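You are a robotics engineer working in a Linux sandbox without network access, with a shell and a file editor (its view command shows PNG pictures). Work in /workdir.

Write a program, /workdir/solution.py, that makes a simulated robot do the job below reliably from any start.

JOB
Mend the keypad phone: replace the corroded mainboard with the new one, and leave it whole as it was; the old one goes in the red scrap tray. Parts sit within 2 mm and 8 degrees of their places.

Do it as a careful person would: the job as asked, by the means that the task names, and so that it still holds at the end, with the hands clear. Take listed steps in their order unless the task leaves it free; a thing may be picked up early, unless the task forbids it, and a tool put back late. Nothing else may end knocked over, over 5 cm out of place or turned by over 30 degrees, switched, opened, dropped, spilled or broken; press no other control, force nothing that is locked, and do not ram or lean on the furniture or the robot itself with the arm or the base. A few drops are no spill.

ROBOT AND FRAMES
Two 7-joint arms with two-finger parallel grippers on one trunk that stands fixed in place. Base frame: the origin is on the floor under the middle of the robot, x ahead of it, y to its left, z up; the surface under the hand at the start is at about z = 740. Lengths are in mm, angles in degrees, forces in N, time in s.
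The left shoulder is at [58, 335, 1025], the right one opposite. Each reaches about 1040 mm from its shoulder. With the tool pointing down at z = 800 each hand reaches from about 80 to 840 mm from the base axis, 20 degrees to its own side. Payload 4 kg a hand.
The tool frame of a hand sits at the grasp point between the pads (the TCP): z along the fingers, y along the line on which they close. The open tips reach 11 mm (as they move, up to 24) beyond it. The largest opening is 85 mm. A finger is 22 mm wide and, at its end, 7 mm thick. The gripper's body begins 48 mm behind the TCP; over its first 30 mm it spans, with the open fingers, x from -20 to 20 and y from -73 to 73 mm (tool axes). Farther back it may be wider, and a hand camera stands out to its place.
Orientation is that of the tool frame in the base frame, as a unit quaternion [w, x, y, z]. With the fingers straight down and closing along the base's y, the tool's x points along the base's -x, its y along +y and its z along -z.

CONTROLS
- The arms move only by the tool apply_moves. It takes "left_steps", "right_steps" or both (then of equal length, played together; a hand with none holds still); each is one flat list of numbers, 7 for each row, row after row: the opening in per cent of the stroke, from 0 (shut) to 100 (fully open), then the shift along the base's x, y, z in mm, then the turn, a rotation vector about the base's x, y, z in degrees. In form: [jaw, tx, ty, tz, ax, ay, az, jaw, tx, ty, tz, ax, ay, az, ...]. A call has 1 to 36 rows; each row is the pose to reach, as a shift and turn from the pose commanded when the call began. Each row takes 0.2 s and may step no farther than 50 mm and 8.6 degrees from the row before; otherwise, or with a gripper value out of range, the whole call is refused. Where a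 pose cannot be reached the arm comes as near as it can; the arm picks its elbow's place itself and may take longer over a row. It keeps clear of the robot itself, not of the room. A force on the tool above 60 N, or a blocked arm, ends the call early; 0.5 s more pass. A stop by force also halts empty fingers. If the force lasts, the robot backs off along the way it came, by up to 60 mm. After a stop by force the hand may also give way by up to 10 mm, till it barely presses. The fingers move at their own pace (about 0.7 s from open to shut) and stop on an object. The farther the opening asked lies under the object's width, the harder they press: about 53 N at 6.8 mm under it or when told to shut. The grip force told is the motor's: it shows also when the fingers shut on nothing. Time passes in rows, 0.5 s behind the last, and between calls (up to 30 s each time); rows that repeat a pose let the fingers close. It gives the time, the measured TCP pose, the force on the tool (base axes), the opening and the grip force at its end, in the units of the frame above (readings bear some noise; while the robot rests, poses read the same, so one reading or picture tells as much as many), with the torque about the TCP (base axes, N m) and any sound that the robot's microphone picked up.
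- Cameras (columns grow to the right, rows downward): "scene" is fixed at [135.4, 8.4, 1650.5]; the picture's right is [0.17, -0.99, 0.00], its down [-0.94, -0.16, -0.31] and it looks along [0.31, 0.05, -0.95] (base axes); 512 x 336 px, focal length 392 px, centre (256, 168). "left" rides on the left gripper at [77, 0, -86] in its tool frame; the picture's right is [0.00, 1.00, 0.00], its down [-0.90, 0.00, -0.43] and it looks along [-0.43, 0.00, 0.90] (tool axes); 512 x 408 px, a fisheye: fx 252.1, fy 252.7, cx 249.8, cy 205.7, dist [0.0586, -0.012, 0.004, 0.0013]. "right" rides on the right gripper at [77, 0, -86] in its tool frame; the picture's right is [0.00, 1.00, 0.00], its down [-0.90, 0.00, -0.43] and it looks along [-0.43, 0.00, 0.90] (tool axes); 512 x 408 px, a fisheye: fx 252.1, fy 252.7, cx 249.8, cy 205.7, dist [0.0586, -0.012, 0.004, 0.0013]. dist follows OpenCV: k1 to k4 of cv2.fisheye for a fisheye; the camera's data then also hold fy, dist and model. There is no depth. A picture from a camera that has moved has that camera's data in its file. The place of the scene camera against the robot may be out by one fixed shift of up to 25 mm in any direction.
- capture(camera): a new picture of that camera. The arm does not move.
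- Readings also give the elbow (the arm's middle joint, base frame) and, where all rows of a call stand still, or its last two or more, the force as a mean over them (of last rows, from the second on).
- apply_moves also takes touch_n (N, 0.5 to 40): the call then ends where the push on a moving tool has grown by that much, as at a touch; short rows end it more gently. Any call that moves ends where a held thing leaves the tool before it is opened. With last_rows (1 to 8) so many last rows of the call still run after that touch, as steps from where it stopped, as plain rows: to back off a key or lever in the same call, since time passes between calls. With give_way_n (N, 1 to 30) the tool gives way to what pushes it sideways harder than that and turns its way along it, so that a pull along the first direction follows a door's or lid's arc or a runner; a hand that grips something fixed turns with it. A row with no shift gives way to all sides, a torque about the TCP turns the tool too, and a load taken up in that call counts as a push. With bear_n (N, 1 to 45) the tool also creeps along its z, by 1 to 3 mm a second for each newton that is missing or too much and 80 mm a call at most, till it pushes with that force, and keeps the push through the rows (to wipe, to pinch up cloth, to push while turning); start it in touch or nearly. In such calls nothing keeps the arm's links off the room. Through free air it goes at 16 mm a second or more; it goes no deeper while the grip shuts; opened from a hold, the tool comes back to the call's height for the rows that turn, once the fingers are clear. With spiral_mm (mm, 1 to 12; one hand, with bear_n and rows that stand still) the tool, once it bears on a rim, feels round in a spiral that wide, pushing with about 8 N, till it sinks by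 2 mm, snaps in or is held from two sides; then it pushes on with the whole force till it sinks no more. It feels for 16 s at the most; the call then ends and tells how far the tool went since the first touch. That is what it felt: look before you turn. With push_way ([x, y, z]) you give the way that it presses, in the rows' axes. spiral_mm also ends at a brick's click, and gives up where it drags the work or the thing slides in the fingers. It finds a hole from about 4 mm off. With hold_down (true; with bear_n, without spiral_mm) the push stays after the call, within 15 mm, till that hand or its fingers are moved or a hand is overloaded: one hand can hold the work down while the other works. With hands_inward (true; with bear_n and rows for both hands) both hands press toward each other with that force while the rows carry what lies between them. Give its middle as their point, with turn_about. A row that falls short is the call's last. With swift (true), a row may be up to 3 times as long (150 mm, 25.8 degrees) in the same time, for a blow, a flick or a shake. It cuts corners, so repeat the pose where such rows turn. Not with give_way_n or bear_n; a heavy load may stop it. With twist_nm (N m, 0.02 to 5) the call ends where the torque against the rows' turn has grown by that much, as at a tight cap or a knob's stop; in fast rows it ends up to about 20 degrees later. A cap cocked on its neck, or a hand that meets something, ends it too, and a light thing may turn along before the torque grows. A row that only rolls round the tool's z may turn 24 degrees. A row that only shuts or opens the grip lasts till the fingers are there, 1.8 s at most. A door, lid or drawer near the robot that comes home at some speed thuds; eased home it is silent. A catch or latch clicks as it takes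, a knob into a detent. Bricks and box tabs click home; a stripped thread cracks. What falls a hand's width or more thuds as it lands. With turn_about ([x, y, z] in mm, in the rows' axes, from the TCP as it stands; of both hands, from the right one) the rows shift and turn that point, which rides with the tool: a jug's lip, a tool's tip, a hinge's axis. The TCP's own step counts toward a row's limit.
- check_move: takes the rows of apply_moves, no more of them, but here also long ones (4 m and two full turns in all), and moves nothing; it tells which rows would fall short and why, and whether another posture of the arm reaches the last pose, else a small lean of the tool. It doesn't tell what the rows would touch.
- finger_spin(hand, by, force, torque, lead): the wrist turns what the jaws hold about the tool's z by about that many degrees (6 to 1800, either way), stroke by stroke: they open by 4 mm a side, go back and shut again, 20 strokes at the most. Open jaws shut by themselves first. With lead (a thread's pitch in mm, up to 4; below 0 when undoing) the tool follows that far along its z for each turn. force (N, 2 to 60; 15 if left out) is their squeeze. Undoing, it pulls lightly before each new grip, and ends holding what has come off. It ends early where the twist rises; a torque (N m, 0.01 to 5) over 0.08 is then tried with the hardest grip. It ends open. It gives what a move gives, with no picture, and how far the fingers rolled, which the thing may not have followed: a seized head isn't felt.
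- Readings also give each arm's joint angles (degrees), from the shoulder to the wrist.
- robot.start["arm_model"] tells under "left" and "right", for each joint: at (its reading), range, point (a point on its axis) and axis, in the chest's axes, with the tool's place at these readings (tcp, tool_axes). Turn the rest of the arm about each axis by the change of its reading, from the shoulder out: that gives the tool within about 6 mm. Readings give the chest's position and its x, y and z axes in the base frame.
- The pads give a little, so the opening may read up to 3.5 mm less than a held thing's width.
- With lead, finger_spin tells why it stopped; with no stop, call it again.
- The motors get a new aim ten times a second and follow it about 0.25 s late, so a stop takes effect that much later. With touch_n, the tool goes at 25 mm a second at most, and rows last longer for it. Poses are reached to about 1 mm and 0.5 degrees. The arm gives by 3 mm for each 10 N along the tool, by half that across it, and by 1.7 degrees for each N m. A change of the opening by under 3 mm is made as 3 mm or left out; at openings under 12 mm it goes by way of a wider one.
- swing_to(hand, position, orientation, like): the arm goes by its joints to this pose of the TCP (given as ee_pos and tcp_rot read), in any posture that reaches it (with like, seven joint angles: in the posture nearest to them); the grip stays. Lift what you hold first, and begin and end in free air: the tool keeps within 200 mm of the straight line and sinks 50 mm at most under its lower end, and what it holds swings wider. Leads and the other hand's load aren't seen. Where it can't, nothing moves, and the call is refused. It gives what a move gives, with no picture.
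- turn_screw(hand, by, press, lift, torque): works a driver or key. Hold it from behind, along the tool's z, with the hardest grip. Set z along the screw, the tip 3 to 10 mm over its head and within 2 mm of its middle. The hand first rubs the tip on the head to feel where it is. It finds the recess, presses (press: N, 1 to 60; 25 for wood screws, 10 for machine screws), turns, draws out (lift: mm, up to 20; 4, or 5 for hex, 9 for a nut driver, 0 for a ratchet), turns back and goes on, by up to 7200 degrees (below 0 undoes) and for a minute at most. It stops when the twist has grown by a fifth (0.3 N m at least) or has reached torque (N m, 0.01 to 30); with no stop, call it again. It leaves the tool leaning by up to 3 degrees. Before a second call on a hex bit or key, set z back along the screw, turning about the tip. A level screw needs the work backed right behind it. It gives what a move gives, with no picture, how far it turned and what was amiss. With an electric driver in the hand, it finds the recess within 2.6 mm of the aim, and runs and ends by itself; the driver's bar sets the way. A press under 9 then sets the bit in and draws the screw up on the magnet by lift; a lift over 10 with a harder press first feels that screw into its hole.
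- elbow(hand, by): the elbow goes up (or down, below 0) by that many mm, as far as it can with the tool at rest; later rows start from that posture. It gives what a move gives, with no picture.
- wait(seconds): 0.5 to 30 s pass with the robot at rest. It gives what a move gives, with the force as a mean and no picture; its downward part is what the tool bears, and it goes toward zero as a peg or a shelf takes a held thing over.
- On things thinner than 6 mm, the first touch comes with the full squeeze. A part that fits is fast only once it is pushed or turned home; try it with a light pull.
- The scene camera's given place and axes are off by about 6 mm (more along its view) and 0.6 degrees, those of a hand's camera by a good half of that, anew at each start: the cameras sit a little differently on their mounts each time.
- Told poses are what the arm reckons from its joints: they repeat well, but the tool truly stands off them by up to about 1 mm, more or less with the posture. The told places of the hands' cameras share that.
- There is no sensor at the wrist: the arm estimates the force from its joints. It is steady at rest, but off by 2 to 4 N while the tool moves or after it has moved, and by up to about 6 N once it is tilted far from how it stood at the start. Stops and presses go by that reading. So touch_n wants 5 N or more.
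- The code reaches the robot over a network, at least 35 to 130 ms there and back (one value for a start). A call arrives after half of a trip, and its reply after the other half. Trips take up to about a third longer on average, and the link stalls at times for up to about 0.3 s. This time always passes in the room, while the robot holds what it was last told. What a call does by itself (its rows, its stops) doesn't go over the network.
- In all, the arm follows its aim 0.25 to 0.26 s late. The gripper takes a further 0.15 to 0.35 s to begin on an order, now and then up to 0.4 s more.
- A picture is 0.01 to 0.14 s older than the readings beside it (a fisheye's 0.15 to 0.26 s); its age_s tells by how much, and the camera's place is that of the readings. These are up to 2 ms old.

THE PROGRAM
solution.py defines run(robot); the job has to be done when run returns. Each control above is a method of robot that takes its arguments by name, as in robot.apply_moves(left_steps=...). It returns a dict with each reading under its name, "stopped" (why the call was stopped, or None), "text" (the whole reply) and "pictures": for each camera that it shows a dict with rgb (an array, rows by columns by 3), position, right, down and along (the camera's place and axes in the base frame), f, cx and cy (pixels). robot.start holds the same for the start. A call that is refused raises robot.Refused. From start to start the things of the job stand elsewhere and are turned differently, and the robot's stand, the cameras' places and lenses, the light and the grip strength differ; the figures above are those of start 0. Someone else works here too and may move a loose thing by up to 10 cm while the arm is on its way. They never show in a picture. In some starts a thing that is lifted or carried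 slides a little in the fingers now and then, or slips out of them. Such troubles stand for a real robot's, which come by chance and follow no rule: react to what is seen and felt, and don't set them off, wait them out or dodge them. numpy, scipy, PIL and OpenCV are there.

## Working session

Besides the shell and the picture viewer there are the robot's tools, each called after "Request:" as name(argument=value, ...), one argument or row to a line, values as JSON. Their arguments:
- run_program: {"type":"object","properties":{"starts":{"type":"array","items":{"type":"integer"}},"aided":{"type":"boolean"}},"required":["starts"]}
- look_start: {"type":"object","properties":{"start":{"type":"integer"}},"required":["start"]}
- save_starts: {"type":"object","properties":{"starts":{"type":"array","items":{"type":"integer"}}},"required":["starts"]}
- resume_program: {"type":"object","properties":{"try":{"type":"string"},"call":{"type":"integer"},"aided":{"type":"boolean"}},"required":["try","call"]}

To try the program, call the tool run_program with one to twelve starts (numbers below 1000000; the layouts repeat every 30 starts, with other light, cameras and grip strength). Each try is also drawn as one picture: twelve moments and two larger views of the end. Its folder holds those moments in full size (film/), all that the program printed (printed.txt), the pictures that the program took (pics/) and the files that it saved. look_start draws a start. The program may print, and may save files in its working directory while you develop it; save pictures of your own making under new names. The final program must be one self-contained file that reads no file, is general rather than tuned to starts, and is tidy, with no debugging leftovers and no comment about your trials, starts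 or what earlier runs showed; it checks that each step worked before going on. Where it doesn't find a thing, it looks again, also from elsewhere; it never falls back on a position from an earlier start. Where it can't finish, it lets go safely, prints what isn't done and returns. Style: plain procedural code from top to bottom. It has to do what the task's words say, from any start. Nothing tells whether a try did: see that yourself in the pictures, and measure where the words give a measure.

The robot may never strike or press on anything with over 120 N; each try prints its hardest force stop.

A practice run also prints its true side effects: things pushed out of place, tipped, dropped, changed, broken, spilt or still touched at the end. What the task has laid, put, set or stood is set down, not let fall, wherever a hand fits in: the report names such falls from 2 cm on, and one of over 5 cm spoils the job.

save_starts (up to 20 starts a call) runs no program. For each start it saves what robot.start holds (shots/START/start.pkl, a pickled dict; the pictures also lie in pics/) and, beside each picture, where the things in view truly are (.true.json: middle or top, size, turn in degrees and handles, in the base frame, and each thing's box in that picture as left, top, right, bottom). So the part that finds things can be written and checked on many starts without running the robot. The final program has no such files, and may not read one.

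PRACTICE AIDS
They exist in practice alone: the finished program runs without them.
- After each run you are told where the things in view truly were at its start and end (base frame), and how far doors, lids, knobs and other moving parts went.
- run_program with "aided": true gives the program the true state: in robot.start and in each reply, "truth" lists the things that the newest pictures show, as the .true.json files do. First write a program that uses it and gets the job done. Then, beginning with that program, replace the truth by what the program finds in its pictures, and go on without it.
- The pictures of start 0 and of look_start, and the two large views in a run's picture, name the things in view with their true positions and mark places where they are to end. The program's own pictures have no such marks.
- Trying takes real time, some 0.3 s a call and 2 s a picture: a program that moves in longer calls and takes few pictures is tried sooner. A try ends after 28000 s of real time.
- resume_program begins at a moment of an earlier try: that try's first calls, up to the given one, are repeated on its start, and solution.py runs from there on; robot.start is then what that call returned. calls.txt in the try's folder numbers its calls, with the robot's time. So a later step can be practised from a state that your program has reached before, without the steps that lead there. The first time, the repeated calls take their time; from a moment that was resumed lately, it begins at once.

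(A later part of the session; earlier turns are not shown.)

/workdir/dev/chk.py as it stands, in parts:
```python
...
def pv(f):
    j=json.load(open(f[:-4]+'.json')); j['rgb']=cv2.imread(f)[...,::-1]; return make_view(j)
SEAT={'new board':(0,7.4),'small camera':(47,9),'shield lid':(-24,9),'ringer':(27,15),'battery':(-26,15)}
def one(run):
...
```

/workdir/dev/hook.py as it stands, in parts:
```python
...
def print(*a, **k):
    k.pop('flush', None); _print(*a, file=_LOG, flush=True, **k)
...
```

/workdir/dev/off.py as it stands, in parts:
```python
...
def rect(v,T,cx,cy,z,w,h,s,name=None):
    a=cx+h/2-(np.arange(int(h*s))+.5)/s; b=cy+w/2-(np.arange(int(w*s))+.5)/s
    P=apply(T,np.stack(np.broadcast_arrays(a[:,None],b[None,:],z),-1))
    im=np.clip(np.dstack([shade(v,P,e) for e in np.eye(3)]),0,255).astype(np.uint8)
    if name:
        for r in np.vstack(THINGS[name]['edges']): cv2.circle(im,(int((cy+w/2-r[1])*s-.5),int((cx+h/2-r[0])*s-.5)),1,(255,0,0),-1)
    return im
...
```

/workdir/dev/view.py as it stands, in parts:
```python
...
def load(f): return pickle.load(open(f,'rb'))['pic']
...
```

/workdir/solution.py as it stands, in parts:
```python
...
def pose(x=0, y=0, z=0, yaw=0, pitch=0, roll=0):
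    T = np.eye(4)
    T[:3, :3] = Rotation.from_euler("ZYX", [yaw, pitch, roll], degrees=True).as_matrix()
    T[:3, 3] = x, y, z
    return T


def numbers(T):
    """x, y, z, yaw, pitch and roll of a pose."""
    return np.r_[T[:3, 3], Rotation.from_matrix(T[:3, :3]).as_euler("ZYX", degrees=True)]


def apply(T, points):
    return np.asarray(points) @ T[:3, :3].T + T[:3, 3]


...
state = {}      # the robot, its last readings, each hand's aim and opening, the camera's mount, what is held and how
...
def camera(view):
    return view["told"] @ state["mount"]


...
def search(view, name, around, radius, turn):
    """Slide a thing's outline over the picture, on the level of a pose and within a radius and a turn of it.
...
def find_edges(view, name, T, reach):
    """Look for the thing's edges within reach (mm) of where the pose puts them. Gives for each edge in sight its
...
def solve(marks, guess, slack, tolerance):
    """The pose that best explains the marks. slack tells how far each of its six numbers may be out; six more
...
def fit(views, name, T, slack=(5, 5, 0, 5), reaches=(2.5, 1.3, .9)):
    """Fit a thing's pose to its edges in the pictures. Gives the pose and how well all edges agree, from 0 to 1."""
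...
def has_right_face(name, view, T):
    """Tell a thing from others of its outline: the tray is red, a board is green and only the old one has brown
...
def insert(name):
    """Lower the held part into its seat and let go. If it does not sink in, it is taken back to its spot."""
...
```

View /tmp/sheet.png

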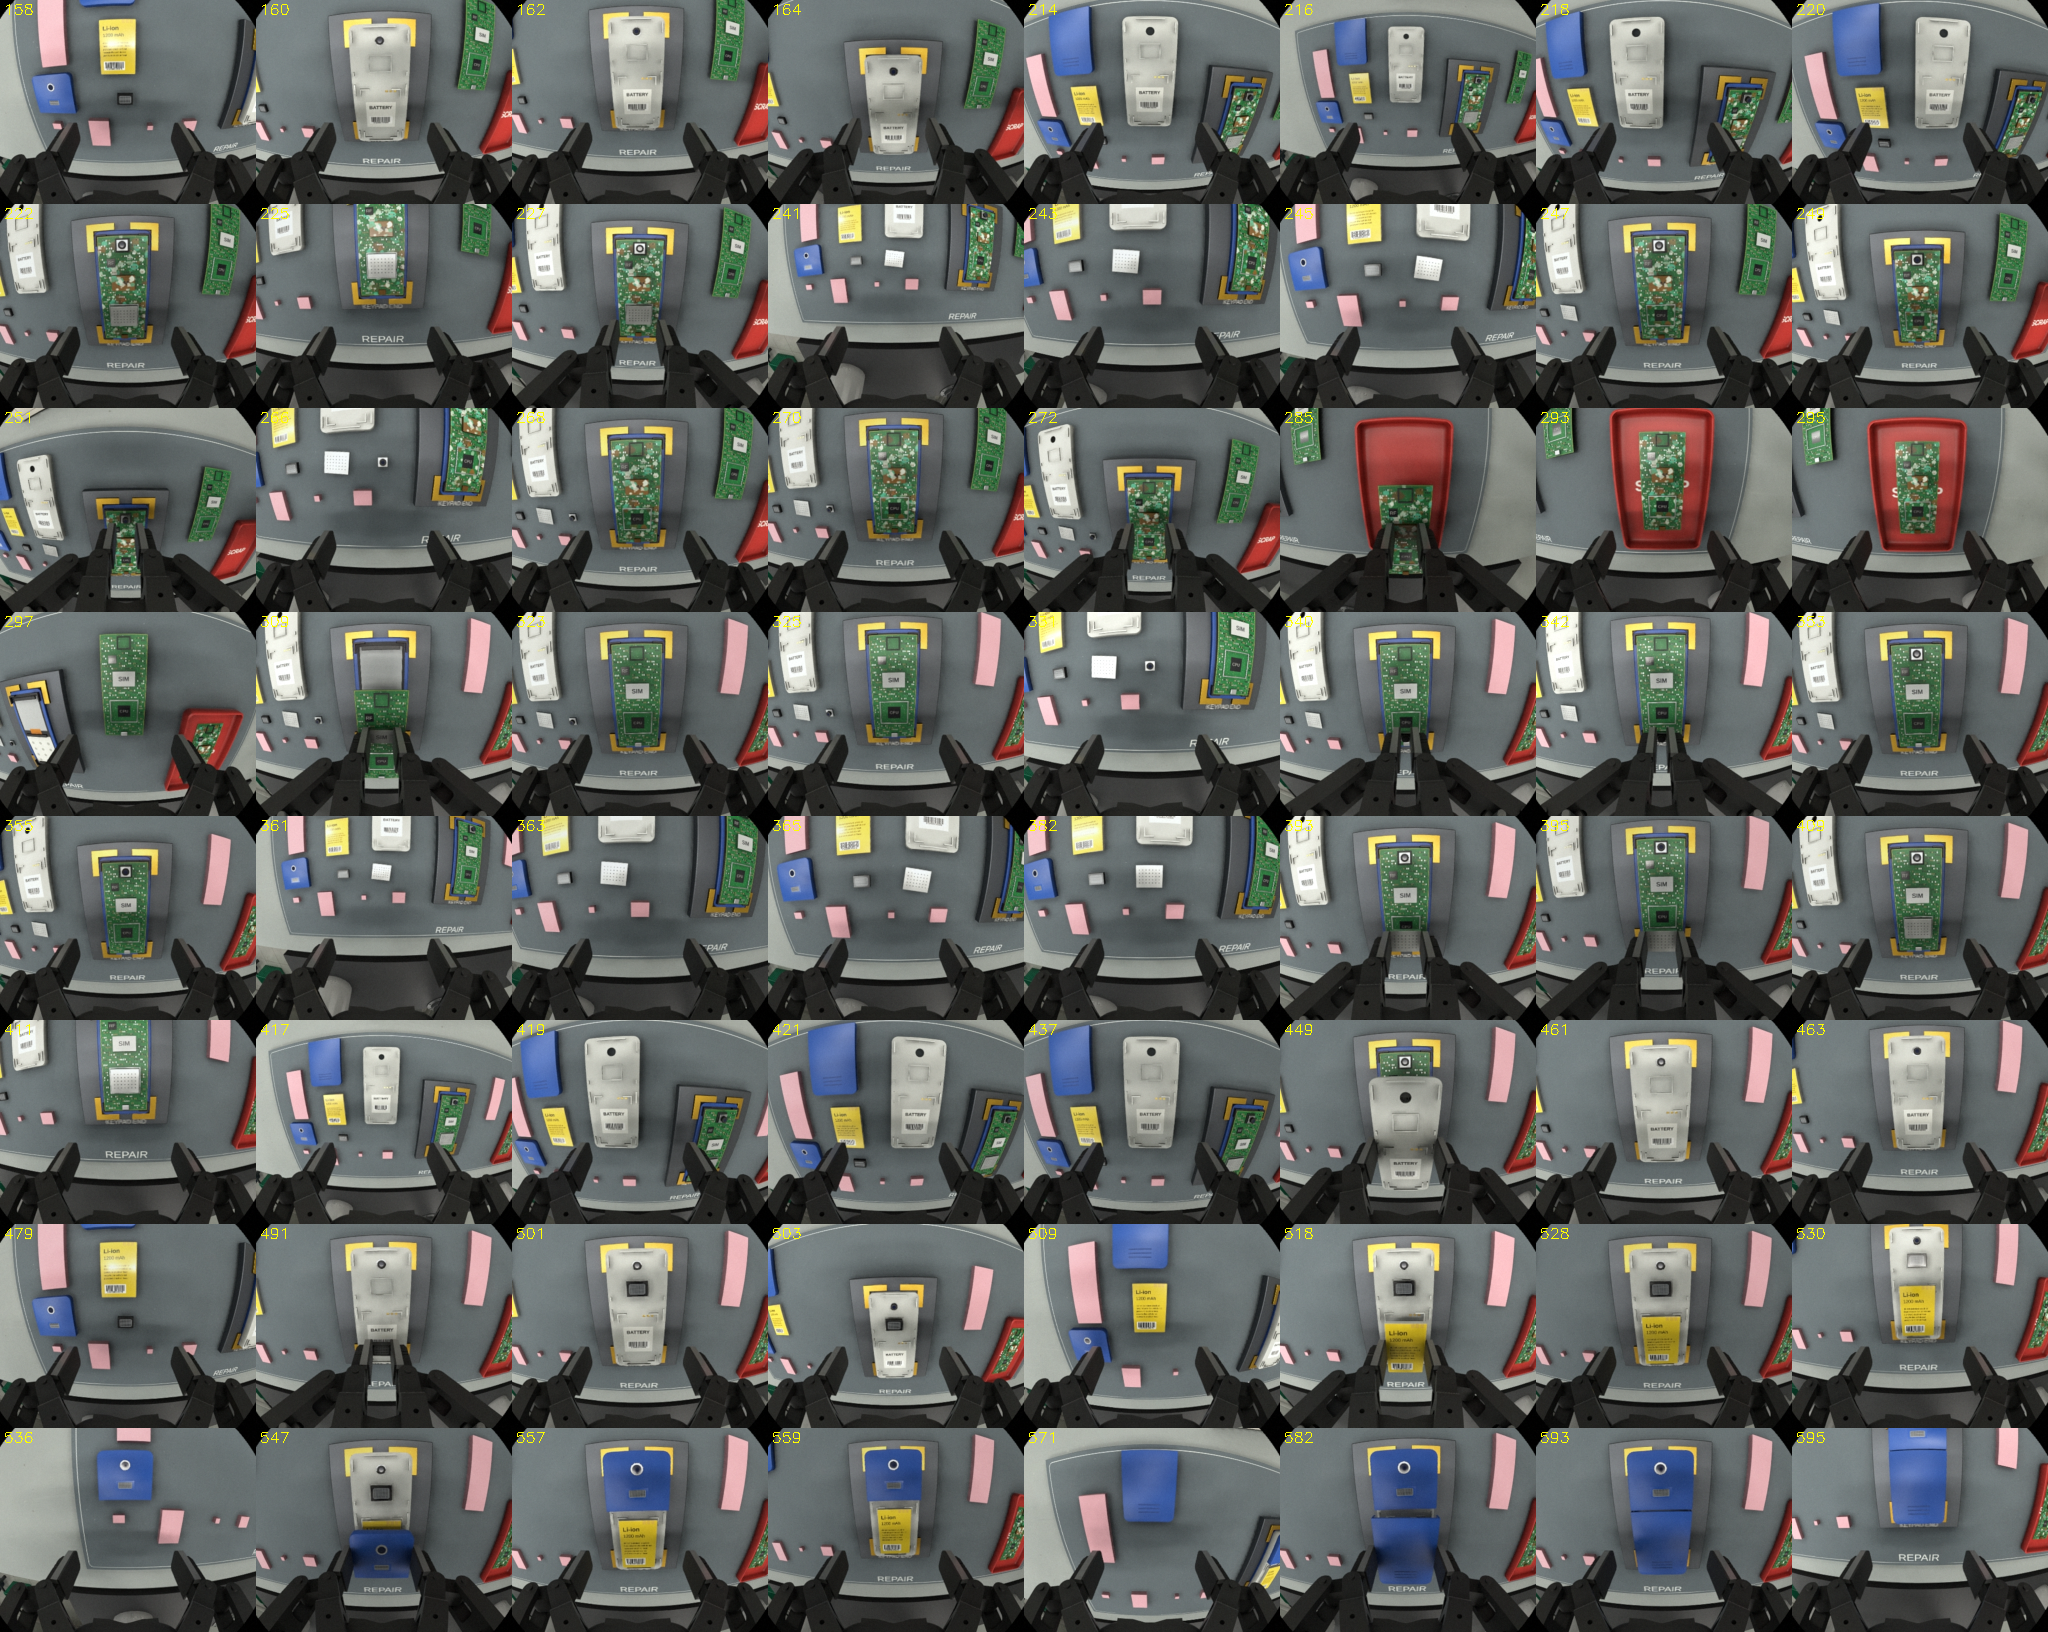

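```bash
cd /workdir; cat > /tmp/one.py <<'E'
import sys,json; sys.path.insert(0,'dev'); sys.path.insert(0,'/tmp')
from chk import *
run='runs/060_start20361'
F=sorted(glob.glob(run+'/pics/*left.png')); state['mount']=np.eye(4)
V=search(pv(F[0]),'phone',pose(430,0,758),330,20)[0][1]
k=[i for i,f in enumerate(F) if json.load(open(f[:-4]+'.json'))['position'][2]<1000][0]
vs=[pv(f) for f in F[k:k+5]]; marks=[]
for v in vs:
    T=search(v,'phone',V,45,10)[0][1]; T,q=fit([v],'phone',T,(5,5,10,3),(4,2,1))
    if q>.5: marks+=find_edges(v,'phone',T,1.5)
T[2,3]=757.7; T=solve(marks,T,(10,10,0,3,0,0,5,5,8,1,1,1),5)
V,q=fit(vs,'vice',T,(5,5,0,2,0,0,3,3,3,.5,.5,.5))
tiles=[]
for no,names in ((353,['new board','small camera']),(409,['new board','small camera','shield lid']),(501,['ringer']),(528,['ringer','battery']),(557,['battery'])):
    v=pv(run+'/pics/%03d_left.png'%no); c=apply(inv(V),camera(v)[:3,3])
    W,q=fit([v],'vice',search(v,'vice',V,12,6)[0][1])
    print(no,'camera',c.round(1),'vice fit',round(q,2))
    for n in names:
        x,z=SEAT[n]; S=W@pose(x,0,z); s,T=search(v,n,S,5,10)[0]; T,q=fit([v],n,T)
        print('   ',n,round(s,2),round(q,2),has_right_face(n,v,T),numbers(inv(S)@T)[[0,1,3]].round(1))
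    tiles.append(rect(v,W,0,0,SEAT[names[-1]][1]+3,70,140,4))
cv2.imwrite('/tmp/one.png',np.hstack(tiles)[...,::-1])
E
python /tmp/one.py; grep -c . solution.py; python -m py_compile solution.py && echo ok; grep -nE "open\(|imread|imwrite|pickle|truth" solution.py
```

```text
353 camera [ 43.6   4.2 128.2] vice fit 1.0
    new board 0.94 0.93 True [-0.2 -0.2 -0.1]
    small camera 0.94 1.0 True [-0.5 -0.4  0.5]
409 camera [ 43.5   4.8 128.2] vice fit 1.0
    new board 0.92 1.0 True [ 0.3 -0.  -0. ]
    small camera 0.93 1.0 True [-0.2 -0.2 -0.8]
    shield lid 0.96 1.0 True [ 0.4  0.7 -0.5]
501 camera [ 43.9   4.5 127.8] vice fit 1.0
    ringer 0.97 1.0 True [ 0.2  0.2 -0.2]
528 camera [ 44.    5.1 127.9] vice fit 1.0
    ringer 0.97 1.0 True [-0.   0.3  0.1]
    battery 0.99 1.0 True [ 0.2  0.3 -0.6]
557 camera [ 43.4   5.4 128. ] vice fit 1.0
    battery 0.99 1.0 True [ 0.3  0.1 -0.1]
743
ok
```

View /tmp/one.png

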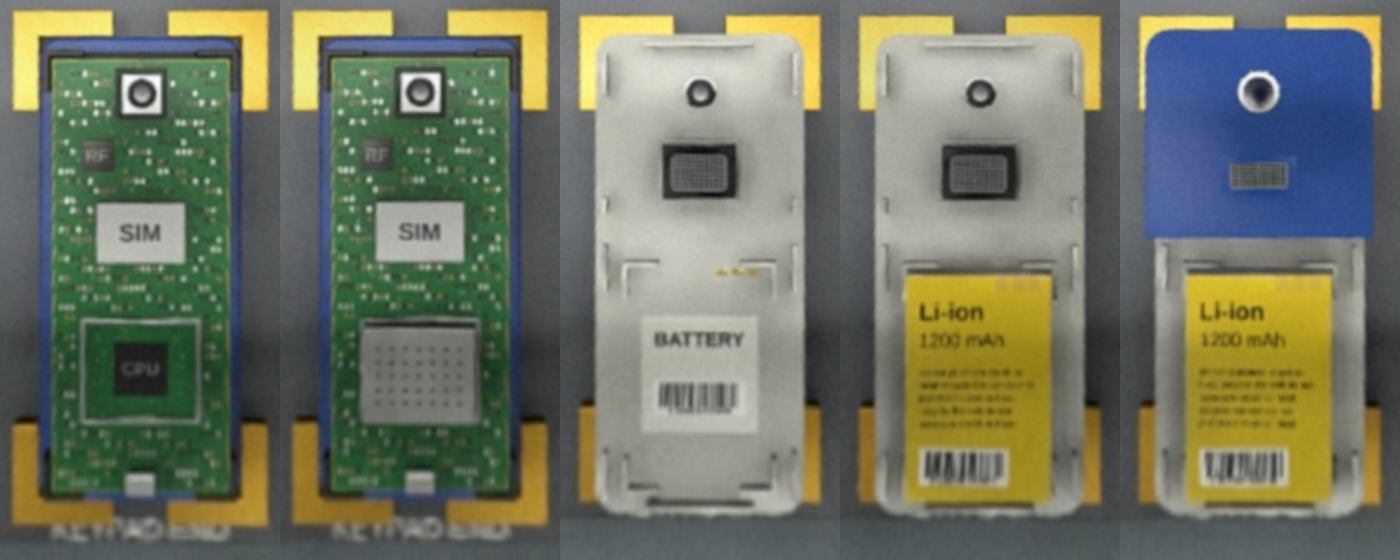

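```bash
cd /workdir; for r in runs/059_* runs/060_*; do cmp -s $r/solution.py solution.py || echo "differs $r"; done; grep -hv -e '^Searching' runs/059_*/printed.txt runs/060_*/printed.txt | sort | uniq -c | sort -rn; grep -l slipped runs/059_*/printed.txt runs/060_*/printed.txt | wc -l; ls -d runs/059_* runs/060_* | wc -l
```

```text
     20 The phone has its new board and is whole again; the old board lies in the scrap tray.
      4 The battery: it slipped out of the fingers.
      2 The shield lid: it lay askew and is taken anew.
      2 The mid frame: it lay askew and is taken anew.
      2 The battery: it lay askew and is taken anew.
      1 The shield lid: the fingers did not get hold of it.
      1 The shield lid: it slipped out of the fingers.
      1 The ringer: it slipped out of the fingers.
      1 The ringer: it lay askew and is taken anew.
      1 The new board: it slipped out of the fingers.
      1 The new board: it lay askew and is taken anew.
      1 The mid frame: it slipped out of the fingers.
      1 The camera cover: it slipped out of the fingers.
      1 The camera cover: it lay askew and is taken anew.
      1 The battery: the fingers did not get hold of it.
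      1 The battery: the fingers did not get down to it.
      1 The battery: it did not go into its seat.
7
20
```

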